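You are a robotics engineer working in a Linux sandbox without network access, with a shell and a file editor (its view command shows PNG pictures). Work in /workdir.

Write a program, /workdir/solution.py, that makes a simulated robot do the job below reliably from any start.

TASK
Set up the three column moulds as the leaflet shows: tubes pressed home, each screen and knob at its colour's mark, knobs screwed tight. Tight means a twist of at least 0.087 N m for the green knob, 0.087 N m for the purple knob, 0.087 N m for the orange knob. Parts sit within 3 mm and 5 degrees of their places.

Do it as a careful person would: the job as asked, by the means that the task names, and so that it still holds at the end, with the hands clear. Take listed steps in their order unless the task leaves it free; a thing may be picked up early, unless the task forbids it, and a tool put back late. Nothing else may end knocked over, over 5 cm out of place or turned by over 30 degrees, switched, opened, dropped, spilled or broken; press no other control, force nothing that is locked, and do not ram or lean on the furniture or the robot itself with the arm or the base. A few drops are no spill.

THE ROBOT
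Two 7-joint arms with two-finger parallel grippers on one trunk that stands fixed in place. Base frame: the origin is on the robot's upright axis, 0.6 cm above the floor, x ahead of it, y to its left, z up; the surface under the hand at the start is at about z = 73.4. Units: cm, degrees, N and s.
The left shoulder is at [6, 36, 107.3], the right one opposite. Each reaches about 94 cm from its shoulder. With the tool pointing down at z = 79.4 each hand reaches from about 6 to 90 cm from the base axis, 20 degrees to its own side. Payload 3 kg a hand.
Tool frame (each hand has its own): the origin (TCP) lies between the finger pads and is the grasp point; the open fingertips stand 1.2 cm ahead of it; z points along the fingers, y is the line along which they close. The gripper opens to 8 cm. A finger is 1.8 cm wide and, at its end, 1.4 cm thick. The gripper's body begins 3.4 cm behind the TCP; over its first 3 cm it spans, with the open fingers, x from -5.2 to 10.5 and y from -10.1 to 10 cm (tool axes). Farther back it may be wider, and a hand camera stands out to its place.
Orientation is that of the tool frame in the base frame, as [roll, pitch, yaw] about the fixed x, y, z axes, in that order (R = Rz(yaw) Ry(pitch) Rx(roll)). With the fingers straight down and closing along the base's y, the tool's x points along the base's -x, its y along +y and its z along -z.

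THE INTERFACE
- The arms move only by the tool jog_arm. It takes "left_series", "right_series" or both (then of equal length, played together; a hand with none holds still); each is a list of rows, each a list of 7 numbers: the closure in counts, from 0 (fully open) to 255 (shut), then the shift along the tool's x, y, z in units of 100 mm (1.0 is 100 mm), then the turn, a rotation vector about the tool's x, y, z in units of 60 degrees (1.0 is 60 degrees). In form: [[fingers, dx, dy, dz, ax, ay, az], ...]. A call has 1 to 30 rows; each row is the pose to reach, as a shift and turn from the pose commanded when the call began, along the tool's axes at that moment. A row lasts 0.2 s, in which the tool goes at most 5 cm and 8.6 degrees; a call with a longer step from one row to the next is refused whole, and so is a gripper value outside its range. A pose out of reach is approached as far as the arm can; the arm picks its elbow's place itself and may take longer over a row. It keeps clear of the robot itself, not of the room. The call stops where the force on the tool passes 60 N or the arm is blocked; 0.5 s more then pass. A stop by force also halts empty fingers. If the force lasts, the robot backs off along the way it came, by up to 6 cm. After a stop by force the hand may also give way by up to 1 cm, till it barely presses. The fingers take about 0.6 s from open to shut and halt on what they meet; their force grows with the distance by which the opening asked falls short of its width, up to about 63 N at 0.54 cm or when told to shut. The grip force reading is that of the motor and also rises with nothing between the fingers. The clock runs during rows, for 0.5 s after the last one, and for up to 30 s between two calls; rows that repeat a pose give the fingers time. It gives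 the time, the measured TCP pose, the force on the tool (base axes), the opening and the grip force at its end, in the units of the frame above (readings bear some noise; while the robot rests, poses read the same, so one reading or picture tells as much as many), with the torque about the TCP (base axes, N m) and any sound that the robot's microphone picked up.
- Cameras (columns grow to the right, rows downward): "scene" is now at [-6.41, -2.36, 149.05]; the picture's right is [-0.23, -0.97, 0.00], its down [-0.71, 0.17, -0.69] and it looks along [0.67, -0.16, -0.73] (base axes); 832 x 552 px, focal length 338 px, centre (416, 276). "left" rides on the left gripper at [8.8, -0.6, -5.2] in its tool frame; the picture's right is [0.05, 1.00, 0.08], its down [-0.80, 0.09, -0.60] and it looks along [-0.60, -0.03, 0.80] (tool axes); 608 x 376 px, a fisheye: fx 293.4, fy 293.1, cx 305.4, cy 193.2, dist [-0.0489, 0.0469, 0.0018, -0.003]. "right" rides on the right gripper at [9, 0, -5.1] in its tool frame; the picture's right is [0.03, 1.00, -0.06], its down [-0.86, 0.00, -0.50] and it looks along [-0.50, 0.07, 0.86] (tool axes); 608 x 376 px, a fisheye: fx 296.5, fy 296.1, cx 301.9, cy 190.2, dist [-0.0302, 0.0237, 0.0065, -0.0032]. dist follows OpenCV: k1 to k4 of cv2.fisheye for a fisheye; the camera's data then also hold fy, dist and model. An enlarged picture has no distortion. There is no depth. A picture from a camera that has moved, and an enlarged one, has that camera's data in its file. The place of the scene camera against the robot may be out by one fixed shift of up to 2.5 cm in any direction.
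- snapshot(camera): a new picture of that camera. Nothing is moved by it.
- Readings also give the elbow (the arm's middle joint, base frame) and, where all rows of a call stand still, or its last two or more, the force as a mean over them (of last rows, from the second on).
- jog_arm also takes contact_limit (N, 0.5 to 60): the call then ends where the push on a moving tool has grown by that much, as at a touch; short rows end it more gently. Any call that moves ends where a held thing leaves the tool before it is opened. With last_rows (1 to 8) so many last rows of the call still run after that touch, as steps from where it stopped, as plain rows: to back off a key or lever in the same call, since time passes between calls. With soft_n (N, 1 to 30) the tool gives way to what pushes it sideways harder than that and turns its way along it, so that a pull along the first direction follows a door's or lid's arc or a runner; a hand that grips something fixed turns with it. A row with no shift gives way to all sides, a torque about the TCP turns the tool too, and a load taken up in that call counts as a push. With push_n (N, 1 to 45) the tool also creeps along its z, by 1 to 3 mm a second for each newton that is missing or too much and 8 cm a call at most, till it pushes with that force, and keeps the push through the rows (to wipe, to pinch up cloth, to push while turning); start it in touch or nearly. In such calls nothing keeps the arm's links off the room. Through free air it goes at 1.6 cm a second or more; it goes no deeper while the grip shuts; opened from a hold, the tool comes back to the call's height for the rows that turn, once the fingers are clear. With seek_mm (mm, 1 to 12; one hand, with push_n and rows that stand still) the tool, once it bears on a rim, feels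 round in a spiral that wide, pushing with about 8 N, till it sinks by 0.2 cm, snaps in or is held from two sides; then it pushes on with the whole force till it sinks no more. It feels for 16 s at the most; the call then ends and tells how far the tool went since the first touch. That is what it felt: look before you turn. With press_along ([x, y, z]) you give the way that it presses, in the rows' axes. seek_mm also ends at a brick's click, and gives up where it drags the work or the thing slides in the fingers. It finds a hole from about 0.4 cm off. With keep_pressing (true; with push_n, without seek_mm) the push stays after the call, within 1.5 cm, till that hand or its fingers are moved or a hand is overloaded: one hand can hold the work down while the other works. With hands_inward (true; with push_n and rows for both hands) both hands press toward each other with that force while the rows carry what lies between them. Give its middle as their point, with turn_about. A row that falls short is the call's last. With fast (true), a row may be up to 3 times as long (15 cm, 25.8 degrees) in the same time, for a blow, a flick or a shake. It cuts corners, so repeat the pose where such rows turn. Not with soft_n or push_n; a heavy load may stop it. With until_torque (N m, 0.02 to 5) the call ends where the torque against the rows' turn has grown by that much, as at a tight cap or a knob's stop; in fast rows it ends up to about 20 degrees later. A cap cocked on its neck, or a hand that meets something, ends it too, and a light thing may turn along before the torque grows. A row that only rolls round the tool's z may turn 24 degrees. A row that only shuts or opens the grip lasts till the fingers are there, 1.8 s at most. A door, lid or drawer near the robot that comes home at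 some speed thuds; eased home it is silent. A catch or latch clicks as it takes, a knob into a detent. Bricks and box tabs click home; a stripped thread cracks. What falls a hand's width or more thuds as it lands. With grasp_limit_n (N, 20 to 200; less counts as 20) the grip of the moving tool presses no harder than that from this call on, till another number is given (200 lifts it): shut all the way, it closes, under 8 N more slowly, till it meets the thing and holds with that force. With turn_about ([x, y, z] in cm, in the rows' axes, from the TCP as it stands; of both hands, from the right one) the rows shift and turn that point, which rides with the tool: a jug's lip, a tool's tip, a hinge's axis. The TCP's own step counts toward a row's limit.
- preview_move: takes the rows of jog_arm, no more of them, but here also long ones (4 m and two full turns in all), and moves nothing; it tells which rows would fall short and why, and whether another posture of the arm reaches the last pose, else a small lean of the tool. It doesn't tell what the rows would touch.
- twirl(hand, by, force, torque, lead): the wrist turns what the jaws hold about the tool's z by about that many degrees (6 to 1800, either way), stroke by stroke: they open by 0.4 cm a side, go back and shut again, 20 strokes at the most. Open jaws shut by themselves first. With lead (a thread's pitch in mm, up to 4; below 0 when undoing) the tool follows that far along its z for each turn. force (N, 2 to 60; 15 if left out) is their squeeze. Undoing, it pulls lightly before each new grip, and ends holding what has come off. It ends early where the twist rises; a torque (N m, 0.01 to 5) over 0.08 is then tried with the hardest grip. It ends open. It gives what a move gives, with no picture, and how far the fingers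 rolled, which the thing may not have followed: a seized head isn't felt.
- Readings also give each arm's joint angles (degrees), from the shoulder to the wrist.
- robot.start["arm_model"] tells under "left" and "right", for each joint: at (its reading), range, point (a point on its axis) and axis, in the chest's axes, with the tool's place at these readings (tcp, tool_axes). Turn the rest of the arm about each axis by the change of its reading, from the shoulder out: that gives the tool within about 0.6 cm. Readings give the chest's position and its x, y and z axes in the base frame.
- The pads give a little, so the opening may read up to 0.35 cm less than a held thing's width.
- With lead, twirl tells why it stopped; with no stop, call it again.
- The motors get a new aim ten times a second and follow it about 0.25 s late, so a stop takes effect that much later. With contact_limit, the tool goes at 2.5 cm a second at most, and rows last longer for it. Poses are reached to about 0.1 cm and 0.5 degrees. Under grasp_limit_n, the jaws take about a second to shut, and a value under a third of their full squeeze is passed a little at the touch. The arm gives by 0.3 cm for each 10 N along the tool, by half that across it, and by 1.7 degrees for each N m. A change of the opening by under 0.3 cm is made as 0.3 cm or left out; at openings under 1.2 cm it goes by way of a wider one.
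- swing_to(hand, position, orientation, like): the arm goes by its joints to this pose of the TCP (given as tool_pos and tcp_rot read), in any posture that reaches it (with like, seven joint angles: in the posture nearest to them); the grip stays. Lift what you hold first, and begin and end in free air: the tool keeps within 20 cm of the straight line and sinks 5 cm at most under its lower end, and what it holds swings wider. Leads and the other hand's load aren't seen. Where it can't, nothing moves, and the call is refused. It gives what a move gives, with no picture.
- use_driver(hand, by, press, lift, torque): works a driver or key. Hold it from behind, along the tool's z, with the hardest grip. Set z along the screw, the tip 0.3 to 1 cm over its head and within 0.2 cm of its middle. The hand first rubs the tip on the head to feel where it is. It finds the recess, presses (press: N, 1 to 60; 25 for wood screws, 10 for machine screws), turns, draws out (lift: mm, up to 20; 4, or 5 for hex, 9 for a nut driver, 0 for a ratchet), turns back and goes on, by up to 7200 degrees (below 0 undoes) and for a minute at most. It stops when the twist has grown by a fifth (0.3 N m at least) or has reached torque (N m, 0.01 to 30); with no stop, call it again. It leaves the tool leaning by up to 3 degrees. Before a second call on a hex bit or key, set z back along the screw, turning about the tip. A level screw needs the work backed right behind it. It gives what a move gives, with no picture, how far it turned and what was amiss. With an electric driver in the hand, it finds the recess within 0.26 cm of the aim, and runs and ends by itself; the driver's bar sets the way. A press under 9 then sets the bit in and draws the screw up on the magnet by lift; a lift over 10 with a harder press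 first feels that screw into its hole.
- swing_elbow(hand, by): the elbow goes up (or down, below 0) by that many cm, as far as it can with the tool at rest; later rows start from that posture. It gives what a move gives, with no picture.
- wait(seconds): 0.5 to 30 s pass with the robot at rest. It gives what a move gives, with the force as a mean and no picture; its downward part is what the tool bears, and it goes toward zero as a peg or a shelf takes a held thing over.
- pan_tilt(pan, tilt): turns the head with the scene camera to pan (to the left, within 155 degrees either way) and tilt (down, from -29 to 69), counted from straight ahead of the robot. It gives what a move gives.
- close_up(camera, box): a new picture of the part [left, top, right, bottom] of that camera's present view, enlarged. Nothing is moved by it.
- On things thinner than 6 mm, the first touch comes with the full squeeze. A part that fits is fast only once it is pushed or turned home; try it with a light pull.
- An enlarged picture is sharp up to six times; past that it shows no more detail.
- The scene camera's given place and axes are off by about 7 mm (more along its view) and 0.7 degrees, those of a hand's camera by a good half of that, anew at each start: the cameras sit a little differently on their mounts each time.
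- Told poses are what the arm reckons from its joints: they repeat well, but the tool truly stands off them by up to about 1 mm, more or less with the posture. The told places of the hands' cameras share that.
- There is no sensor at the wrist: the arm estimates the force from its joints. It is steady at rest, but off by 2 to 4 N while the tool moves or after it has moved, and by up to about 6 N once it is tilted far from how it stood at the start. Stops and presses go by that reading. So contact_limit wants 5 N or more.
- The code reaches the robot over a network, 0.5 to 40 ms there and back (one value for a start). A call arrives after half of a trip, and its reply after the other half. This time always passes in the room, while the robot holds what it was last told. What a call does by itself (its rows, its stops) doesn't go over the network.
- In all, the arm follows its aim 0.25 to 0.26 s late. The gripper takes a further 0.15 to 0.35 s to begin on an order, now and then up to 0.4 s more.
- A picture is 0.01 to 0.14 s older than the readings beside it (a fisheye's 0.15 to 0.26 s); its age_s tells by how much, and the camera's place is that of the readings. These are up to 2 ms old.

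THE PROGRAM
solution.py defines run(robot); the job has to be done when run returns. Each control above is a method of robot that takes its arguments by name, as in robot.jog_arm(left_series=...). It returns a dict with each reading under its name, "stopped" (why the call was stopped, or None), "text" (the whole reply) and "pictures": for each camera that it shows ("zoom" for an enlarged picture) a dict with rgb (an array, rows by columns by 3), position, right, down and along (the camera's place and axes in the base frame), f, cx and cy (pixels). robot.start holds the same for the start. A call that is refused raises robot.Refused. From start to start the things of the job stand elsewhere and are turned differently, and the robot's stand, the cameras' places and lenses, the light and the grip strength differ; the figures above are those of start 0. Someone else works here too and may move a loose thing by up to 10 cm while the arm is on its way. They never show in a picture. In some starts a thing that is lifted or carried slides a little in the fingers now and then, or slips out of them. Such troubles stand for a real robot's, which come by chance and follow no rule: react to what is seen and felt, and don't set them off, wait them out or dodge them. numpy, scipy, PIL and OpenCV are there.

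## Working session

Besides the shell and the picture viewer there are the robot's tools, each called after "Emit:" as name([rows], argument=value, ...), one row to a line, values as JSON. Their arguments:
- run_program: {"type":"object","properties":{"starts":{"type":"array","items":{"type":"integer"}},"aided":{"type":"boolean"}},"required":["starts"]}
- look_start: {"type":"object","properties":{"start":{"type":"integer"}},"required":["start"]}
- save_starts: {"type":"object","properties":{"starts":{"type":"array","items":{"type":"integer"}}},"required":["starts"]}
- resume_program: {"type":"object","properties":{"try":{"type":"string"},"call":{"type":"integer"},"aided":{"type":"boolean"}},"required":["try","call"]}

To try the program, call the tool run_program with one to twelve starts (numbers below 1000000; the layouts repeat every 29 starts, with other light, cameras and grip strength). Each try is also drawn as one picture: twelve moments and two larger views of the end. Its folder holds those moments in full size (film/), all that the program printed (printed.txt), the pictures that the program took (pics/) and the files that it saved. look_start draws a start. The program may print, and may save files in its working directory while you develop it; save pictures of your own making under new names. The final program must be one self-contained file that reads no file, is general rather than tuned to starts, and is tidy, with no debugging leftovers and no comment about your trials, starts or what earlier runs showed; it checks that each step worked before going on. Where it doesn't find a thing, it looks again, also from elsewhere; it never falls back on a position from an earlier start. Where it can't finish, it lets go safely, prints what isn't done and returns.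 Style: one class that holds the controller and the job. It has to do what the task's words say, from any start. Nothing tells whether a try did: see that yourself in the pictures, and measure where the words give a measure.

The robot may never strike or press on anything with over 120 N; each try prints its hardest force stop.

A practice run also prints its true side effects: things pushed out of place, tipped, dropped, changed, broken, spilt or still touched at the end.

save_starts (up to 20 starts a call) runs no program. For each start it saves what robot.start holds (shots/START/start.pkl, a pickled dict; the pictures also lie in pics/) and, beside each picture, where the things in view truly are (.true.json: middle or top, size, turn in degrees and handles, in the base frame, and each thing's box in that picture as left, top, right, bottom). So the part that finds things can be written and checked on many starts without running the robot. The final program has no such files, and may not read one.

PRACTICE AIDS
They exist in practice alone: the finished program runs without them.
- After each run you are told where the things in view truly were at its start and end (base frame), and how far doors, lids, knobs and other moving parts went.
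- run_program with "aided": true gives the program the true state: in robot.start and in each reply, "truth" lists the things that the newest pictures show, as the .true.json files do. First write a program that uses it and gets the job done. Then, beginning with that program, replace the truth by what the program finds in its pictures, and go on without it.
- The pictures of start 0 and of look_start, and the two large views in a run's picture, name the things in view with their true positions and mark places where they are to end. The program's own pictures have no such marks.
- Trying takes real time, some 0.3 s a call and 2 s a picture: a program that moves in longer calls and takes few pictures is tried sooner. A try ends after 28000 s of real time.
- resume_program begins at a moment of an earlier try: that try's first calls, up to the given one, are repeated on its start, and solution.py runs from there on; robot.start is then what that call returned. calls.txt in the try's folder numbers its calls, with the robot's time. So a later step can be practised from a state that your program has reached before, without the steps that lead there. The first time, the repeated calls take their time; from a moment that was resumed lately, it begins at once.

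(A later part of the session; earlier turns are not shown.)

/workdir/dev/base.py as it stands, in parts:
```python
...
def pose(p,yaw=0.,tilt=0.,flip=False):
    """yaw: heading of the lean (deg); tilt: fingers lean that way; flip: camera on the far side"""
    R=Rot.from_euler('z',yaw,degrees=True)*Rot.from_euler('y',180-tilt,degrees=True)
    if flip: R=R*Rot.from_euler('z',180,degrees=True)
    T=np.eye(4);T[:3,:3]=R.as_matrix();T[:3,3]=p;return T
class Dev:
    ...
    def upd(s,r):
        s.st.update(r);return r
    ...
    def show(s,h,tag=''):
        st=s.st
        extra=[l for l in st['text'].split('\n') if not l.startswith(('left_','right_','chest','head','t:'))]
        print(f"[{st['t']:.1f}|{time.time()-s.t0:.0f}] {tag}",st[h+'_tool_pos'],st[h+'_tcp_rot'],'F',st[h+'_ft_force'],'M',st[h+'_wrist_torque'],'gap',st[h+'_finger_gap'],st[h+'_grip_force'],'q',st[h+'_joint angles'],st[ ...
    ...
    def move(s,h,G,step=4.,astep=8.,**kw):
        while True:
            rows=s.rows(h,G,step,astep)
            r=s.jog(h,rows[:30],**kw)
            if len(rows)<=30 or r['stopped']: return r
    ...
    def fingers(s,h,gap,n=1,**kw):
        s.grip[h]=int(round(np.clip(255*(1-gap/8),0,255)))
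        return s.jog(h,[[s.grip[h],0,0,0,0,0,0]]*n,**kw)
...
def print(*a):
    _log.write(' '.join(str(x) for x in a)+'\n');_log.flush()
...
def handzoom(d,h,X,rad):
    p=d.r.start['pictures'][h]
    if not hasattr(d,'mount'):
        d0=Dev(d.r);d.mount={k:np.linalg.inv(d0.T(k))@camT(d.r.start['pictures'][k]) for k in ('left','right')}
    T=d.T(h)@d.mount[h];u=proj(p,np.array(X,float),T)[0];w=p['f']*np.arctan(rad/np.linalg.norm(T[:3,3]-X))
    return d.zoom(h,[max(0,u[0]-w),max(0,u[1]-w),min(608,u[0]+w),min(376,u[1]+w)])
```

Emit:
run_program(starts=[0,1,2,3,4,5,6,7,8,9,12,18], aided=true)

```text
start 0: the program ran to its end; ended at 29 s after 26 calls; force stops 0; side effects: none; picture: runs/005_start0/film.png
truly, at the start (base frame, cm): end cup middle [60.7, 7.4, 74.7], turned -93.0 degrees; green screen middle [82.6, -47.1, 81.7], turned -81.0 degrees; centring guide middle [55.0, -34.5, 74.4], turned -122.0 degrees; end cup middle [69.0, 7.1, 74.7], turned -121.0 degrees; purple screen middle [57.8, -50.9, 81.7], turned -63.0 degrees; centring guide middle [74.8, -43.3, 74.4], turned -104.0 degrees; end cup middle [83.1, 4.2, 74.7], turned -95.0 degrees; orange screen middle [71.9, -55.9, 81.7], turned -124.0 degrees; centring guide middle [93.2, -41.0, 74.4], turned -120.0 degrees; clear tube middle [56.0, 17.3, 79.2], turned -91.0 degrees; green knob middle [62.0, -19.5, 74.7], turned -64.0 degrees; clear tube middle [64.1, 16.5, 79.2], turned -109.0 degrees; purple knob middle [65.8, -15.6, 74.7], turned -111.0 degrees; clear tube middle [80.0, 12.9, 79.2], turned -91.0 degrees; orange knob middle [66.7, -31.7, 74.7], turned -75.0 degrees; cross divider middle [66.9, 58.9, 75.9], turned -91.0 degrees
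truly, at the end (base frame, cm): end cup middle [60.7, 7.4, 74.7], turned -93.0 degrees; green screen middle [82.6, -47.1, 81.7], turned -81.0 degrees; centring guide middle [55.0, -34.5, 74.4], turned -122.0 degrees; end cup middle [69.0, 7.1, 74.7], turned -121.0 degrees; purple screen middle [57.8, -50.9, 81.7], turned -63.0 degrees; centring guide middle [74.8, -43.3, 74.4], turned -104.0 degrees; end cup middle [83.1, 4.2, 74.7], turned -95.0 degrees; orange screen middle [71.9, -55.9, 81.7], turned -124.0 degrees; centring guide middle [93.2, -41.0, 74.4], turned -120.0 degrees; clear tube middle [56.0, 17.3, 79.2], turned -91.0 degrees; green knob middle [62.0, -19.5, 74.7], turned -64.0 degrees; clear tube middle [64.1, 16.5, 79.2], turned -109.0 degrees; purple knob middle [65.8, -15.6, 74.7], turned -111.0 degrees; clear tube middle [80.0, 12.9, 79.2], turned -91.0 degrees; orange knob middle [66.7, -31.7, 74.7], turned -75.0 degrees; leaflet middle [100.2, -6.4, 86.1], turned -94.0 degrees

start 1: the program ran to its end; ended at 29 s after 26 calls; force stops 0; side effects: none; picture: runs/005_start1/film.png
truly, at the start (base frame, cm): end cup middle [62.9, 4.6, 75.0], turned -106.0 degrees; green screen middle [79.5, -43.7, 81.5], turned -117.0 degrees; centring guide middle [67.4, -26.6, 74.7], turned -63.0 degrees; end cup middle [85.0, -32.3, 75.0], turned -96.0 degrees; purple screen middle [75.0, -52.9, 81.5], turned -85.0 degrees; centring guide middle [74.4, -39.2, 74.7], turned -81.0 degrees; end cup middle [74.5, 4.4, 75.0], turned -90.0 degrees; orange screen middle [95.2, -41.7, 81.5], turned -39.0 degrees; centring guide middle [81.8, 5.1, 74.7], turned -86.0 degrees; clear tube middle [62.9, 19.6, 79.2], turned -73.0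 degrees; green knob middle [66.0, -18.7, 75.0], turned -113.0 degrees; clear tube middle [65.3, 13.7, 79.2], turned -98.0 degrees; purple knob middle [63.0, -10.9, 75.0], turned -69.0 degrees; clear tube middle [81.6, 14.9, 79.2], turned -124.0 degrees; orange knob middle [71.6, -6.7, 75.0], turned -129.0 degrees; cross divider middle [66.2, 60.7, 76.2], turned -87.0 degrees
truly, at the end (base frame, cm): end cup middle [62.9, 4.6, 75.0], turned -106.0 degrees; green screen middle [79.5, -43.7, 81.5], turned -117.0 degrees; centring guide middle [67.4, -26.6, 74.7], turned -63.0 degrees; end cup middle [85.0, -32.3, 75.0], turned -96.0 degrees; purple screen middle [75.0, -52.9, 81.5], turned -85.0 degrees; centring guide middle [74.4, -39.2, 74.7], turned -81.0 degrees; end cup middle [74.5, 4.4, 75.0], turned -90.0 degrees; orange screen middle [95.2, -41.7, 81.5], turned -39.0 degrees; centring guide middle [81.8, 5.1, 74.7], turned -86.0 degrees; clear tube middle [62.9, 19.6, 79.2], turned -73.0 degrees; green knob middle [66.0, -18.7, 75.0], turned -113.0 degrees; clear tube middle [65.3, 13.7, 79.2], turned -98.0 degrees; purple knob middle [63.0, -10.9, 75.0], turned -69.0 degrees; clear tube middle [81.6, 14.9, 79.2], turned -124.0 degrees; orange knob middle [71.6, -6.7, 75.0], turned -129.0 degrees; leaflet middle [103.7, -12.4, 87.3], turned -91.0 degrees

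start 2: the program ran to its end; ended at 29 s after 26 calls; force stops 0; side effects: none; picture: runs/005_start2/film.png
truly, at the start (base frame, cm): end cup middle [62.5, -38.8, 74.4], turned -107.0 degrees; green screen middle [60.3, -58.3, 81.4], turned -121.0 degrees; centring guide middle [58.7, -49.1, 74.1], turned -136.0 degrees; end cup middle [66.8, -8.0, 74.4], turned -95.0 degrees; purple screen middle [90.2, -43.5, 81.4], turned -116.0 degrees; centring guide middle [60.5, 5.1, 74.1], turned -107.0 degrees; end cup middle [79.8, 4.4, 74.4], turned -79.0 degrees; orange screen middle [71.8, -51.4, 81.4], turned -98.0 degrees; centring guide middle [80.6, -45.6, 74.1], turned -95.0 degrees; clear tube middle [62.4, 13.6, 78.9], turned -95.0 degrees; green knob middle [56.8, -27.7, 74.3], turned -134.0 degrees; clear tube middle [72.5, 10.1, 78.9], turned -99.0 degrees; purple knob middle [56.8, -21.2, 74.3], turned -84.0 degrees; clear tube middle [83.4, 12.0, 78.9], turned -84.0 degrees; orange knob middle [65.7, -29.8, 74.3], turned -110.0 degrees
truly, at the end (base frame, cm): end cup middle [62.5, -38.8, 74.4], turned -107.0 degrees; green screen middle [60.3, -58.3, 81.4], turned -121.0 degrees; centring guide middle [58.7, -49.1, 74.1], turned -136.0 degrees; end cup middle [66.8, -8.0, 74.4], turned -95.0 degrees; purple screen middle [90.2, -43.5, 81.4], turned -116.0 degrees; centring guide middle [60.5, 5.1, 74.1], turned -107.0 degrees; end cup middle [79.8, 4.4, 74.4], turned -79.0 degrees; orange screen middle [71.8, -51.4, 81.4], turned -98.0 degrees; centring guide middle [80.6, -45.6, 74.1], turned -95.0 degrees; clear tube middle [62.4, 13.6, 78.9], turned -95.0 degrees; green knob middle [56.8, -27.7, 74.3], turned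 -134.0 degrees; clear tube middle [72.5, 10.1, 78.9], turned -99.0 degrees; purple knob middle [56.8, -21.2, 74.3], turned -84.0 degrees; clear tube middle [83.4, 12.0, 78.9], turned -84.0 degrees; orange knob middle [65.7, -29.8, 74.3], turned -110.0 degrees; leaflet middle [103.2, -11.4, 86.6], turned -84.0 degrees

start 3: the program ran to its end; ended at 30 s after 26 calls; force stops 0; side effects: none; picture: runs/005_start3/film.png
truly, at the start (base frame, cm): end cup middle [59.3, 8.0, 75.3], turned -56.0 degrees; green screen middle [57.7, -46.3, 81.9], turned -63.0 degrees; centring guide middle [60.3, -33.3, 75.0], turned -91.0 degrees; end cup middle [76.4, 6.7, 75.3], turned -82.0 degrees; purple screen middle [77.3, -51.9, 81.9], turned -127.0 degrees; centring guide middle [67.6, -33.6, 75.0], turned -70.0 degrees; end cup middle [83.2, 0.4, 75.3], turned -81.0 degrees; orange screen middle [68.5, -55.1, 81.9], turned -120.0 degrees; centring guide middle [84.4, -38.2, 75.0], turned -56.0 degrees; clear tube middle [65.6, 22.9, 79.5], turned -91.0 degrees; green knob middle [61.8, -17.2, 75.3], turned -118.0 degrees; clear tube middle [76.5, 17.9, 79.5], turned -75.0 degrees; purple knob middle [69.3, -19.6, 75.3], turned -118.0 degrees; clear tube middle [85.7, 18.6, 79.5], turned -79.0 degrees; orange knob middle [67.1, -23.3, 75.3], turned -80.0 degrees
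truly, at the end (base frame, cm): end cup middle [59.3, 8.0, 75.3], turned -56.0 degrees; green screen middle [57.7, -46.3, 81.9], turned -63.0 degrees; centring guide middle [60.3, -33.3, 75.0], turned -91.0 degrees; end cup middle [76.4, 6.7, 75.3], turned -82.0 degrees; purple screen middle [77.3, -51.9, 81.9], turned -127.0 degrees; centring guide middle [67.6, -33.6, 75.0], turned -70.0 degrees; end cup middle [83.2, 0.4, 75.3], turned -81.0 degrees; orange screen middle [68.5, -55.1, 81.9], turned -120.0 degrees; centring guide middle [84.4, -38.2, 75.0], turned -56.0 degrees; clear tube middle [65.6, 22.9, 79.5], turned -91.0 degrees; green knob middle [61.8, -17.2, 75.3], turned -118.0 degrees; clear tube middle [76.5, 17.9, 79.5], turned -75.0 degrees; purple knob middle [69.3, -19.6, 75.3], turned -118.0 degrees; clear tube middle [85.7, 18.6, 79.5], turned -79.0 degrees; orange knob middle [67.1, -23.3, 75.3], turned -80.0 degrees; leaflet middle [105.9, -21.5, 87.0], turned -89.0 degrees

start 4: the program ran to its end; ended at 27 s after 26 calls; force stops 0; side effects: none; picture: runs/005_start4/film.png
truly, at the start (base frame, cm): end cup middle [60.0, 3.4, 75.7], turned -42.0 degrees; green screen middle [72.4, 25.5, 82.7], turned -86.0 degrees; centring guide middle [61.5, -35.7, 75.4], turned -114.0 degrees; end cup middle [65.5, 12.4, 75.7], turned -53.0 degrees; purple screen middle [70.8, -41.2, 82.7], turned -69.0 degrees; centring guide middle [69.1, -33.2, 75.4], turned -103.0 degrees; end cup middle [79.0, 9.1, 75.7], turned -72.0 degrees; orange screen middle [89.9, -34.8, 82.7], turned -58.0 degrees; centring guide middle [79.7, -34.5, 75.4], turned -59.0 degrees; clear tube middle [72.3, -52.1, 80.2], turned -86.0 degrees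; green knob middle [61.7, -20.5, 75.6], turned -45.0 degrees; clear tube middle [59.6, 23.4, 80.2], turned -96.0 degrees; purple knob middle [66.7, -3.1, 75.6], turned -62.0 degrees; clear tube middle [88.1, 18.8, 80.2], turned -57.0 degrees; orange knob middle [55.7, -7.5, 75.6], turned -78.0 degrees
truly, at the end (base frame, cm): end cup middle [60.0, 3.4, 75.7], turned -42.0 degrees; green screen middle [72.4, 25.5, 82.7], turned -86.0 degrees; centring guide middle [61.5, -35.7, 75.4], turned -114.0 degrees; end cup middle [65.5, 12.4, 75.7], turned -53.0 degrees; purple screen middle [70.8, -41.2, 82.7], turned -69.0 degrees; centring guide middle [69.1, -33.2, 75.4], turned -103.0 degrees; end cup middle [79.0, 9.1, 75.7], turned -72.0 degrees; orange screen middle [89.9, -34.8, 82.7], turned -58.0 degrees; centring guide middle [79.7, -34.5, 75.4], turned -59.0 degrees; clear tube middle [72.3, -52.1, 80.2], turned -86.0 degrees; green knob middle [61.7, -20.5, 75.6], turned -45.0 degrees; clear tube middle [59.6, 23.4, 80.2], turned -96.0 degrees; purple knob middle [66.7, -3.1, 75.6], turned -62.0 degrees; clear tube middle [88.1, 18.8, 80.2], turned -57.0 degrees; orange knob middle [55.7, -7.5, 75.6], turned -78.0 degrees; leaflet middle [106.6, -1.8, 87.6], turned -78.0 degrees

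start 5: the program ran to its end; ended at 30 s after 26 calls; force stops 0; side effects: none; picture: runs/005_start5/film.png
truly, at the start (base frame, cm): end cup middle [76.1, -33.0, 75.8], turned -76.0 degrees; green screen middle [62.4, -43.5, 83.0], turned -77.0 degrees; centring guide middle [64.0, -32.0, 75.5], turned -80.0 degrees; end cup middle [71.9, 13.2, 75.8], turned -118.0 degrees; purple screen middle [91.9, -37.0, 83.0], turned -45.0 degrees; centring guide middle [80.6, 15.0, 75.5], turned -110.0 degrees; end cup middle [60.8, 8.7, 75.8], turned -80.0 degrees; orange screen middle [71.1, -43.6, 83.0], turned -59.0 degrees; centring guide middle [82.4, -39.3, 75.5], turned -85.0 degrees; clear tube middle [56.3, 22.3, 80.4], turned -65.0 degrees; green knob middle [70.5, -6.3, 75.7], turned -102.0 degrees; clear tube middle [65.0, 23.7, 80.4], turned -62.0 degrees; purple knob middle [69.4, -21.9, 75.7], turned -113.0 degrees; clear tube middle [75.0, 24.0, 80.4], turned -105.0 degrees; orange knob middle [70.0, 1.1, 75.7], turned -107.0 degrees
truly, at the end (base frame, cm): end cup middle [76.1, -33.0, 75.8], turned -76.0 degrees; green screen middle [62.4, -43.5, 83.0], turned -77.0 degrees; centring guide middle [64.0, -32.0, 75.5], turned -80.0 degrees; end cup middle [71.9, 13.2, 75.8], turned -118.0 degrees; purple screen middle [91.9, -37.0, 83.0], turned -45.0 degrees; centring guide middle [80.6, 15.0, 75.5], turned -110.0 degrees; end cup middle [60.8, 8.7, 75.8], turned -80.0 degrees; orange screen middle [71.1, -43.6, 83.0], turned -59.0 degrees; centring guide middle [82.4, -39.3, 75.5], turned -85.0 degrees; clear tube middle [56.3, 22.3, 80.4], turned -65.0 degrees; green knob middle [70.5, -6.3, 75.7], turned -102.0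 degrees; clear tube middle [65.0, 23.7, 80.4], turned -62.0 degrees; purple knob middle [69.4, -21.9, 75.7], turned -113.0 degrees; clear tube middle [75.0, 24.0, 80.4], turned -105.0 degrees; orange knob middle [70.0, 1.1, 75.7], turned -107.0 degrees; leaflet middle [100.2, 3.2, 87.8], turned -95.0 degrees

start 6: the program ran to its end; ended at 29 s after 26 calls; force stops 0; side effects: none; picture: runs/005_start6/film.png
truly, at the start (base frame, cm): end cup middle [63.2, 7.3, 75.9], turned -114.0 degrees; green screen middle [70.6, -49.9, 82.3], turned -66.0 degrees; centring guide middle [66.9, -18.7, 75.6], turned -76.0 degrees; end cup middle [72.6, 7.0, 75.9], turned -68.0 degrees; purple screen middle [84.1, -51.2, 82.3], turned -109.0 degrees; centring guide middle [67.0, -28.5, 75.6], turned -97.0 degrees; end cup middle [80.5, 4.9, 75.9], turned -84.0 degrees; orange screen middle [61.6, -49.3, 82.3], turned -101.0 degrees; centring guide middle [81.0, -40.3, 75.6], turned -83.0 degrees; clear tube middle [74.4, 25.4, 80.0], turned -84.0 degrees; green knob middle [62.1, -24.0, 75.8], turned -116.0 degrees; clear tube middle [60.3, 15.5, 80.0], turned -101.0 degrees; purple knob middle [65.4, -40.4, 75.8], turned -88.0 degrees; clear tube middle [93.5, 10.8, 80.0], turned -76.0 degrees; orange knob middle [77.9, -34.0, 75.8], turned -63.0 degrees; leaflet middle [101.4, -19.1, 88.8], turned -94.0 degrees
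truly, at the end (base frame, cm): end cup middle [63.2, 7.3, 75.9], turned -114.0 degrees; green screen middle [70.6, -49.9, 82.3], turned -66.0 degrees; centring guide middle [66.9, -18.7, 75.6], turned -76.0 degrees; end cup middle [72.6, 7.0, 75.9], turned -68.0 degrees; purple screen middle [84.1, -51.2, 82.3], turned -109.0 degrees; centring guide middle [67.0, -28.5, 75.6], turned -97.0 degrees; end cup middle [80.5, 4.9, 75.9], turned -84.0 degrees; orange screen middle [61.6, -49.3, 82.3], turned -101.0 degrees; centring guide middle [81.0, -40.3, 75.6], turned -83.0 degrees; clear tube middle [74.4, 25.4, 80.0], turned -84.0 degrees; green knob middle [62.1, -24.0, 75.8], turned -116.0 degrees; clear tube middle [60.3, 15.5, 80.0], turned -101.0 degrees; purple knob middle [65.4, -40.4, 75.8], turned -88.0 degrees; clear tube middle [93.5, 10.8, 80.0], turned -76.0 degrees; orange knob middle [77.9, -34.0, 75.8], turned -63.0 degrees; leaflet middle [101.4, -19.1, 88.8], turned -94.0 degrees

start 7: the program ran to its end; ended at 28 s after 26 calls; force stops 0; side effects: none; picture: runs/005_start7/film.png
truly, at the start (base frame, cm): end cup middle [59.1, -6.7, 75.6], turned -139.0 degrees; green screen middle [76.7, 6.9, 82.4], turned -108.0 degrees; centring guide middle [55.4, -42.7, 75.3], turned -109.0 degrees; end cup middle [71.0, -7.2, 75.6], turned -86.0 degrees; purple screen middle [61.1, 12.1, 82.4], turned -98.0 degrees; centring guide middle [86.0, -39.3, 75.3], turned -94.0 degrees; end cup middle [64.4, -47.8, 75.6], turned -63.0 degrees; orange screen middle [86.8, -48.4, 82.4], turned -67.0 degrees; centring guide middle [58.2, -17.7, 75.3], turned -98.0 degrees; clear tube middle [50.4, -57.8, 80.0], turned -82.0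 degrees; green knob middle [56.1, -33.5, 75.5], turned -87.0 degrees; clear tube middle [68.2, -58.7, 80.0], turned -90.0 degrees; purple knob middle [82.8, -5.8, 75.5], turned -125.0 degrees; clear tube middle [86.0, 2.9, 80.0], turned -108.0 degrees; orange knob middle [62.0, -31.7, 75.5], turned -49.0 degrees; cross divider middle [71.8, 50.9, 76.8], turned -97.0 degrees
truly, at the end (base frame, cm): end cup middle [59.1, -6.7, 75.6], turned -139.0 degrees; green screen middle [76.7, 6.9, 82.4], turned -108.0 degrees; centring guide middle [55.4, -42.7, 75.3], turned -109.0 degrees; end cup middle [71.0, -7.2, 75.6], turned -86.0 degrees; purple screen middle [61.1, 12.1, 82.4], turned -98.0 degrees; centring guide middle [86.0, -39.3, 75.3], turned -94.0 degrees; orange screen middle [86.8, -48.4, 82.4], turned -67.0 degrees; centring guide middle [58.2, -17.7, 75.3], turned -98.0 degrees; clear tube middle [50.4, -57.8, 80.0], turned -82.0 degrees; green knob middle [56.1, -33.5, 75.5], turned -87.0 degrees; clear tube middle [68.2, -58.7, 80.0], turned -90.0 degrees; purple knob middle [82.8, -5.8, 75.5], turned -125.0 degrees; clear tube middle [86.0, 2.9, 80.0], turned -108.0 degrees; orange knob middle [62.0, -31.7, 75.5], turned -49.0 degrees; leaflet middle [101.9, -15.7, 86.8], turned -90.0 degrees

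start 8: the program ran to its end; ended at 29 s after 26 calls; force stops 0; side effects: none; picture: runs/005_start8/film.png
truly, at the start (base frame, cm): end cup middle [59.8, -29.2, 75.9], turned -72.0 degrees; green screen middle [80.2, -47.5, 82.9], turned -56.0 degrees; centring guide middle [63.0, 4.6, 75.6], turned -76.0 degrees; end cup middle [70.7, 14.5, 75.9], turned -118.0 degrees; purple screen middle [62.1, -44.7, 82.9], turned -72.0 degrees; centring guide middle [73.3, -33.7, 75.6], turned -117.0 degrees; end cup middle [91.0, -28.7, 75.9], turned -43.0 degrees; orange screen middle [96.8, -35.4, 82.9], turned -118.0 degrees; centring guide middle [79.3, 13.5, 75.6], turned -102.0 degrees; clear tube middle [57.6, 19.4, 80.4], turned -99.0 degrees; green knob middle [67.8, -16.3, 75.8], turned -82.0 degrees; clear tube middle [65.0, 25.1, 80.4], turned -96.0 degrees; purple knob middle [68.9, -5.9, 75.8], turned -97.0 degrees; clear tube middle [83.0, 23.8, 80.4], turned -120.0 degrees; orange knob middle [65.1, -8.8, 75.8], turned -66.0 degrees
truly, at the end (base frame, cm): end cup middle [59.8, -29.2, 75.9], turned -72.0 degrees; green screen middle [80.2, -47.5, 82.9], turned -56.0 degrees; centring guide middle [63.0, 4.6, 75.6], turned -76.0 degrees; end cup middle [70.7, 14.5, 75.9], turned -118.0 degrees; purple screen middle [62.1, -44.7, 82.9], turned -72.0 degrees; centring guide middle [73.3, -33.7, 75.6], turned -117.0 degrees; end cup middle [91.0, -28.7, 75.9], turned -43.0 degrees; orange screen middle [96.8, -35.4, 82.9], turned -118.0 degrees; centring guide middle [79.3, 13.5, 75.6], turned -102.0 degrees; clear tube middle [57.6, 19.4, 80.4], turned -99.0 degrees; green knob middle [67.8, -16.3, 75.8], turned -82.0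 degrees; clear tube middle [65.0, 25.1, 80.4], turned -96.0 degrees; purple knob middle [68.9, -5.9, 75.8], turned -97.0 degrees; clear tube middle [83.0, 23.8, 80.4], turned -120.0 degrees; orange knob middle [65.1, -8.8, 75.8], turned -66.0 degrees; leaflet middle [107.9, -5.9, 87.2], turned -89.0 degrees

start 9: the program ran to its end; ended at 24 s after 26 calls; force stops 0; side effects: none; picture: runs/005_start9/film.png
truly, at the start (base frame, cm): end cup middle [62.0, -38.8, 74.7], turned -108.0 degrees; green screen middle [72.9, -55.2, 81.7], turned -115.0 degrees; centring guide middle [59.0, -27.3, 74.4], turned -107.0 degrees; end cup middle [71.9, -46.0, 74.7], turned -94.0 degrees; purple screen middle [87.0, -52.7, 81.7], turned -95.0 degrees; centring guide middle [81.1, -41.5, 74.4], turned -127.0 degrees; end cup middle [67.5, -9.7, 74.7], turned -98.0 degrees; orange screen middle [63.6, -57.1, 81.7], turned -45.0 degrees; centring guide middle [82.6, 3.9, 74.4], turned -86.0 degrees; clear tube middle [61.4, 13.0, 79.2], turned -147.0 degrees; green knob middle [65.4, -0.4, 74.7], turned -86.0 degrees; clear tube middle [76.9, 20.0, 79.2], turned -91.0 degrees; purple knob middle [74.3, 5.2, 74.7], turned -125.0 degrees; clear tube middle [82.4, 15.7, 79.2], turned -82.0 degrees; orange knob middle [59.6, -19.5, 74.7], turned -108.0 degrees; cross divider middle [68.7, 58.5, 76.0], turned -92.0 degrees
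truly, at the end (base frame, cm): end cup middle [62.0, -38.8, 74.7], turned -108.0 degrees; green screen middle [72.9, -55.2, 81.7], turned -115.0 degrees; centring guide middle [59.0, -27.3, 74.4], turned -107.0 degrees; end cup middle [71.9, -46.0, 74.7], turned -94.0 degrees; purple screen middle [87.0, -52.7, 81.7], turned -95.0 degrees; centring guide middle [81.1, -41.5, 74.4], turned -127.0 degrees; end cup middle [67.5, -9.7, 74.7], turned -98.0 degrees; orange screen middle [63.6, -57.1, 81.7], turned -45.0 degrees; centring guide middle [82.6, 3.9, 74.4], turned -86.0 degrees; clear tube middle [61.4, 13.0, 79.2], turned -147.0 degrees; green knob middle [65.4, -0.4, 74.7], turned -86.0 degrees; clear tube middle [76.9, 20.0, 79.2], turned -91.0 degrees; purple knob middle [74.3, 5.2, 74.7], turned -125.0 degrees; clear tube middle [82.4, 15.7, 79.2], turned -82.0 degrees; orange knob middle [59.6, -19.5, 74.7], turned -108.0 degrees; leaflet middle [105.5, -14.4, 85.8], turned -109.0 degrees

start 12: the program ran to its end; ended at 30 s after 26 calls; force stops 0; side effects: none; picture: runs/005_start12/film.png
truly, at the start (base frame, cm): end cup middle [58.7, 4.9, 75.4], turned -63.0 degrees; green screen middle [81.3, 16.8, 81.8], turned -115.0 degrees; centring guide middle [62.2, -30.7, 75.1], turned -88.0 degrees; end cup middle [68.0, 7.0, 75.4], turned -67.0 degrees; purple screen middle [71.8, 20.5, 81.8], turned -81.0 degrees; centring guide middle [72.3, -38.5, 75.1], turned -39.0 degrees; end cup middle [77.3, 6.7, 75.4], turned -89.0 degrees; orange screen middle [58.3, 22.4, 81.8], turned -104.0 degrees; centring guide middle [81.7, -35.5, 75.1], turned -119.0 degrees; clear tube middle [64.4, -44.8, 79.5], turned -93.0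 degrees; green knob middle [68.2, -4.4, 75.4], turned -104.0 degrees; clear tube middle [89.0, -40.6, 79.5], turned -89.0 degrees; purple knob middle [63.1, -18.0, 75.4], turned -67.0 degrees; clear tube middle [77.2, -47.4, 79.5], turned -105.0 degrees; orange knob middle [68.0, -13.0, 75.4], turned -108.0 degrees
truly, at the end (base frame, cm): end cup middle [58.7, 4.9, 75.4], turned -63.0 degrees; green screen middle [81.3, 16.8, 81.8], turned -115.0 degrees; centring guide middle [62.2, -30.7, 75.1], turned -88.0 degrees; end cup middle [68.0, 7.0, 75.4], turned -67.0 degrees; purple screen middle [71.8, 20.5, 81.8], turned -81.0 degrees; centring guide middle [72.3, -38.5, 75.1], turned -39.0 degrees; end cup middle [77.3, 6.7, 75.4], turned -89.0 degrees; orange screen middle [58.3, 22.4, 81.8], turned -104.0 degrees; centring guide middle [81.7, -35.5, 75.1], turned -119.0 degrees; clear tube middle [64.4, -44.8, 79.5], turned -93.0 degrees; green knob middle [68.2, -4.4, 75.4], turned -104.0 degrees; clear tube middle [89.0, -40.6, 79.5], turned -89.0 degrees; purple knob middle [63.1, -18.0, 75.4], turned -67.0 degrees; clear tube middle [77.2, -47.4, 79.5], turned -105.0 degrees; orange knob middle [68.0, -13.0, 75.4], turned -108.0 degrees; leaflet middle [100.8, -6.9, 88.4], turned -84.0 degrees

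start 18: the program ran to its end; ended at 30 s after 26 calls; force stops 0; side effects: none; picture: runs/005_start18/film.png
truly, at the start (base frame, cm): end cup middle [63.9, -1.5, 74.6], turned -90.0 degrees; green screen middle [79.8, -50.3, 81.8], turned -113.0 degrees; centring guide middle [76.1, 6.7, 74.3], turned -134.0 degrees; end cup middle [64.8, 10.8, 74.6], turned -68.0 degrees; purple screen middle [56.8, -48.9, 81.8], turned -53.0 degrees; centring guide middle [77.5, -38.0, 74.3], turned -79.0 degrees; end cup middle [62.2, -33.3, 74.6], turned -117.0 degrees; orange screen middle [94.0, -49.8, 81.8], turned -78.0 degrees; centring guide middle [90.2, -34.0, 74.3], turned -114.0 degrees; clear tube middle [60.4, 20.5, 79.2], turned -122.0 degrees; green knob middle [58.3, -13.0, 74.5], turned -59.0 degrees; clear tube middle [73.0, 17.1, 79.2], turned -89.0 degrees; purple knob middle [68.5, -11.8, 74.5], turned -111.0 degrees; clear tube middle [83.0, 19.6, 79.2], turned -76.0 degrees; orange knob middle [66.2, -23.5, 74.5], turned -64.0 degrees
truly, at the end (base frame, cm): end cup middle [63.9, -1.5, 74.6], turned -90.0 degrees; green screen middle [79.8, -50.3, 81.8], turned -113.0 degrees; centring guide middle [76.1, 6.7, 74.3], turned -134.0 degrees; end cup middle [64.8, 10.8, 74.6], turned -68.0 degrees; purple screen middle [56.8, -48.9, 81.8], turned -53.0 degrees; centring guide middle [77.5, -38.0, 74.3], turned -79.0 degrees; end cup middle [62.2, -33.3, 74.6], turned -117.0 degrees; orange screen middle [94.0, -49.8, 81.8], turned -78.0 degrees; centring guide middle [90.2, -34.0, 74.3], turned -114.0 degrees; clear tube middle [60.4, 20.5, 79.2], turned -122.0 degrees; green knob middle [58.3, -13.0, 74.5], turned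 -59.0 degrees; clear tube middle [73.0, 17.1, 79.2], turned -89.0 degrees; purple knob middle [68.5, -11.8, 74.5], turned -111.0 degrees; clear tube middle [83.0, 19.6, 79.2], turned -76.0 degrees; orange knob middle [66.2, -23.5, 74.5], turned -64.0 degrees; leaflet middle [106.0, -5.4, 86.9], turned -92.0 degrees
```

```bash
cd /workdir
python3 -c "
import pickle
from PIL import Image
d=pickle.load(open('runs/005_start8/survey.pkl','rb'))
W=Image.new('RGB',(4*480,2*319+400))
for k,(x,y,p) in enumerate(d['tiles']):
    W.paste(Image.fromarray(p['rgb']).resize((480,319),Image.LANCZOS),((k%4)*480,(1-k//4)*319));print(p['f'],end=' ')
for k,(T,p) in enumerate(d['hand']):
    im=Image.fromarray(p['rgb']);im.thumbnail((480,400));W.paste(im,(k*480,638));print(p['f'],p['rgb'].shape)
W.save('/tmp/a.png')
"; cut -c1-200 runs/005_start8/log.txt
```

```text
1275.3 1368.8 1445.9 1532.3 1740.0 1833.2 1937.0 2013.0 352.1 (608, 608, 3)
346.0 (608, 608, 3)
270.0 (608, 608, 3)
313.0 (608, 608, 3)
[9.0|5]  [28.02, -71.95, 111.9] [180.0, 0.1, 124.9] F [0.2, -0.8, 0.5] M [0.02, -0.01, 0.05] gap 8.0 0.0 q [-26.5, -27.5, -28.1, 136.0, -13.4, 69.2, 8.1] None ["right joints allow a turn about the too
[9.0|5]  [38.02, 62.02, 112.05] [-180.0, 0.0, -145.0] F [0.7, 0.3, 2.0] M [0.04, 0.06, 0.02] gap 8.0 0.1 q [-13.4, -27.9, -22.5, 137.2, -11.1, 69.3, 5.5] None ["right joints allow a turn about the too
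[16.1|15]  [67.88, -16.05, 102.12] [-180.0, -0.1, -179.9] F [0.7, -1.2, 0.4] M [0.04, 0.05, 0.15] gap 8.0 0.1 q [10.1, 20.3, 8.8, 98.7, -3.4, 61.3, 19.9] None []
[20.2|18]  [70.01, -25.96, 101.95] [180.0, -0.1, -110.2] F [1.1, 0.3, 1.1] M [-0.01, 0.12, 0.08] gap 8.0 0.1 q [-3.9, 20.4, 14.5, 99.4, -5.8, 61.0, -57.3] None []
[25.1|22]  [69.93, -9.98, 102.1] [-179.9, -0.2, 115.0] F [0.8, -0.1, 1.1] M [0.0, -0.03, 0.12] gap 8.0 0.0 q [22.3, 27.6, -0.3, 87.3, 0.3, 65.2, 86.9] None []
[29.3|25]  [69.99, -14.84, 103.61] [175.4, -25.3, 36.2] F [-0.1, -1.4, 0.8] M [0.13, 0.03, 0.26] gap 8.0 0.1 q [86.7, 69.2, -93.8, 108.7, 89.0, 70.1, 118.6] None []
```

View /tmp/a.png

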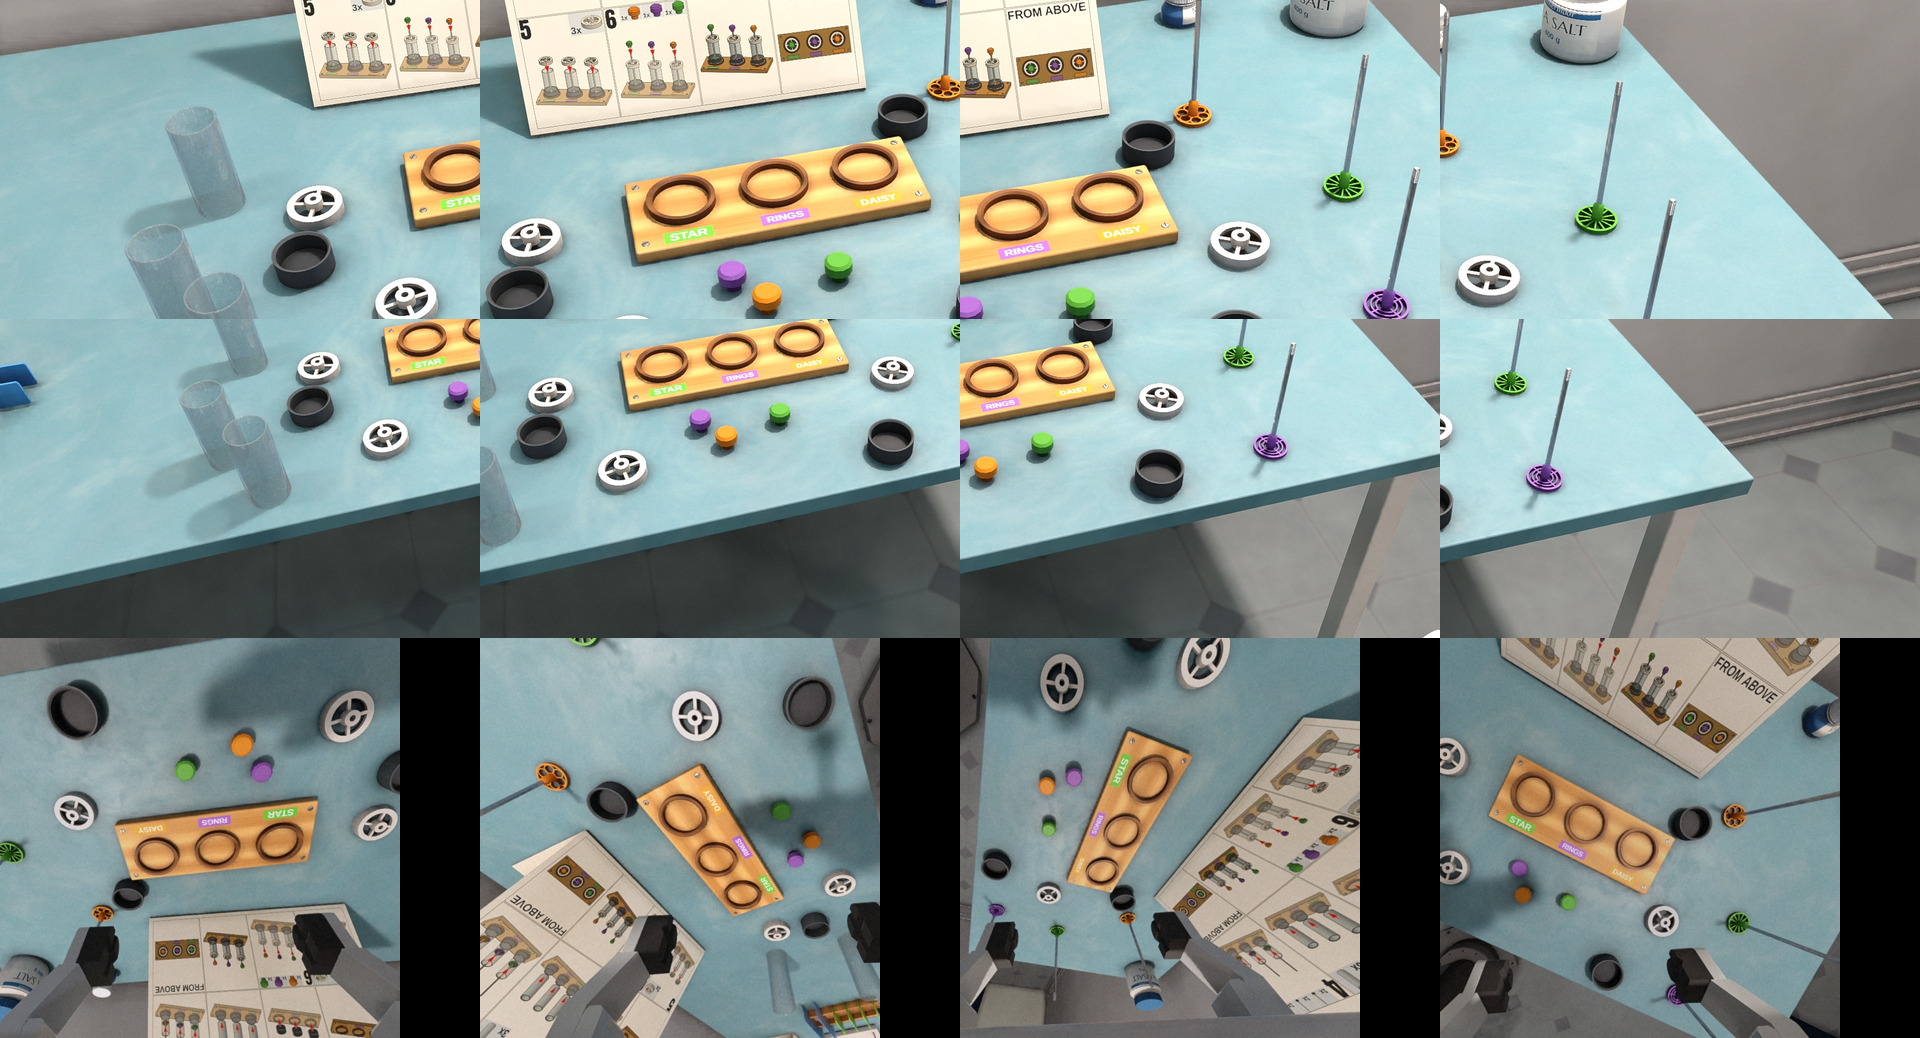

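```bash
cd /workdir; cat > dev/e4.py <<'EOF'
import itertools,warnings
warnings.filterwarnings('ignore')
def run(robot):
    d=Dev(robot);h='right';out={'start':{k:v for k,v in robot.start.items() if k!='pictures'},'hand':[]}
    d.move('left',pose([38,62,112],yaw=35));z0=73.4
    def views(name,X,rad,poses):
        for G in poses:
            U=G.copy();U[2,3]=max(98,G[2,3]);d.move(h,U);d.move(h,G,step=3);d.upd(robot.wait(seconds=0.5));d.show(h,name)
            for XX,rr in zip(X,rad): out['hand'].append((name,d.T(h),d.st['right_joint angles'],handzoom(d,h,np.array(XX),rr)))
            d.move(h,U)
    views('base',[[79,-16,75],[79,-16,75]],[17,6],[pose([74,-16,96]),pose([74,-22,96],yaw=70),pose([74,-10,96],yaw=-65),pose([77,-16,84])])
    views('screen',[[57.8,-50.9,74.4],[57.8,-50.9,89.2]],[3,1.6],[pose([57.8,-50.9,92.5],yaw=a,tilt=20) for a in (0,80)])
    views('cup',[[60.7,7.4,75]],[4.5],[pose([60.7,7.4,89],yaw=a) for a in (0,80)])
    views('guide',[[55,-34.5,74.5]],[4],[pose([55,-34.5,z],yaw=a) for a,z in ((0,88),(80,88),(80,79))])
    views('knob',[[62,-19.5,74.5]],[2.5],[pose([62,-19.5,z],yaw=a) for a,z in ((0,88),(80,88),(0,77.5))])
    views('tube',[[56,17.3,80]],[7],[pose([56,17.3,89],yaw=a,tilt=15) for a in (10,90)])
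    for g in (8,4,0):
        d.fingers(h,g,n=3);d.upd(robot.wait(seconds=0.5));d.show(h,'f');out['hand'].append(('finger%.2f'%d.st['right_finger_gap'],d.T(h),None,handzoom(d,h,d.T(h)[:3,3],g/2+2.5)))
    pickle.dump(out,open('survey.pkl','wb'))
EOF
cat dev/base.py dev/e4.py > solution.py
```

```text
(no output)
```

Emit:
run_program(starts=[0], aided=true)

```text
start 0: the program ran to its end; ended at 110 s after 96 calls; force stops 0; side effects: none; picture: runs/006_start0/film.png
truly, at the start (base frame, cm): end cup middle [60.7, 7.4, 74.7], turned -93.0 degrees; green screen middle [82.6, -47.1, 81.7], turned -81.0 degrees; centring guide middle [55.0, -34.5, 74.4], turned -122.0 degrees; end cup middle [69.0, 7.1, 74.7], turned -121.0 degrees; purple screen middle [57.8, -50.9, 81.7], turned -63.0 degrees; centring guide middle [74.8, -43.3, 74.4], turned -104.0 degrees; end cup middle [83.1, 4.2, 74.7], turned -95.0 degrees; orange screen middle [71.9, -55.9, 81.7], turned -124.0 degrees; centring guide middle [93.2, -41.0, 74.4], turned -120.0 degrees; clear tube middle [56.0, 17.3, 79.2], turned -91.0 degrees; green knob middle [62.0, -19.5, 74.7], turned -64.0 degrees; clear tube middle [64.1, 16.5, 79.2], turned -109.0 degrees; purple knob middle [65.8, -15.6, 74.7], turned -111.0 degrees; clear tube middle [80.0, 12.9, 79.2], turned -91.0 degrees; orange knob middle [66.7, -31.7, 74.7], turned -75.0 degrees; cross divider middle [66.9, 58.9, 75.9], turned -91.0 degrees
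truly, at the end (base frame, cm): end cup middle [60.7, 7.4, 74.7], turned -93.0 degrees; green screen middle [82.6, -47.1, 81.7], turned -81.0 degrees; centring guide middle [55.0, -34.5, 74.4], turned -122.0 degrees; end cup middle [69.0, 7.1, 74.7], turned -121.0 degrees; purple screen middle [57.8, -50.9, 81.7], turned -63.0 degrees; centring guide middle [74.8, -43.3, 74.4], turned -104.0 degrees; end cup middle [83.1, 4.2, 74.7], turned -95.0 degrees; orange screen middle [71.9, -55.9, 81.7], turned -124.0 degrees; centring guide middle [93.2, -41.0, 74.4], turned -120.0 degrees; clear tube middle [56.0, 17.3, 79.2], turned -91.0 degrees; green knob middle [62.0, -19.5, 74.7], turned -64.0 degrees; clear tube middle [64.1, 16.5, 79.2], turned -109.0 degrees; purple knob middle [65.8, -15.6, 74.7], turned -111.0 degrees; clear tube middle [80.0, 12.9, 79.2], turned -91.0 degrees; orange knob middle [66.7, -31.7, 74.7], turned -75.0 degrees
```

```bash
cd /workdir; python3 -c "
import pickle
from PIL import Image
d=pickle.load(open('runs/006_start0/survey.pkl','rb'))
print([(k,h[0]) for k,h in enumerate(d['hand'])])
W=Image.new('RGB',(3*560,2*560))
for k,i in enumerate((7,8,9,12,19,23)):
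    im=Image.fromarray(d['hand'][i][3]['rgb']);im.thumbnail((560,560));W.paste(im,((k%3)*560,(k//3)*560))
W.save('/tmp/a.png')
"
```

```text
[(0, 'base'), (1, 'base'), (2, 'base'), (3, 'base'), (4, 'base'), (5, 'base'), (6, 'base'), (7, 'base'), (8, 'screen'), (9, 'screen'), (10, 'screen'), (11, 'screen'), (12, 'cup'), (13, 'cup'), (14, 'guide'), (15, 'guide'), (16, 'guide'), (17, 'knob'), (18, 'knob'), (19, 'knob'), (20, 'tube'), (21, 'tube'), (22, 'finger8.02'), (23, 'finger3.99'), (24, 'finger0.00')]
```

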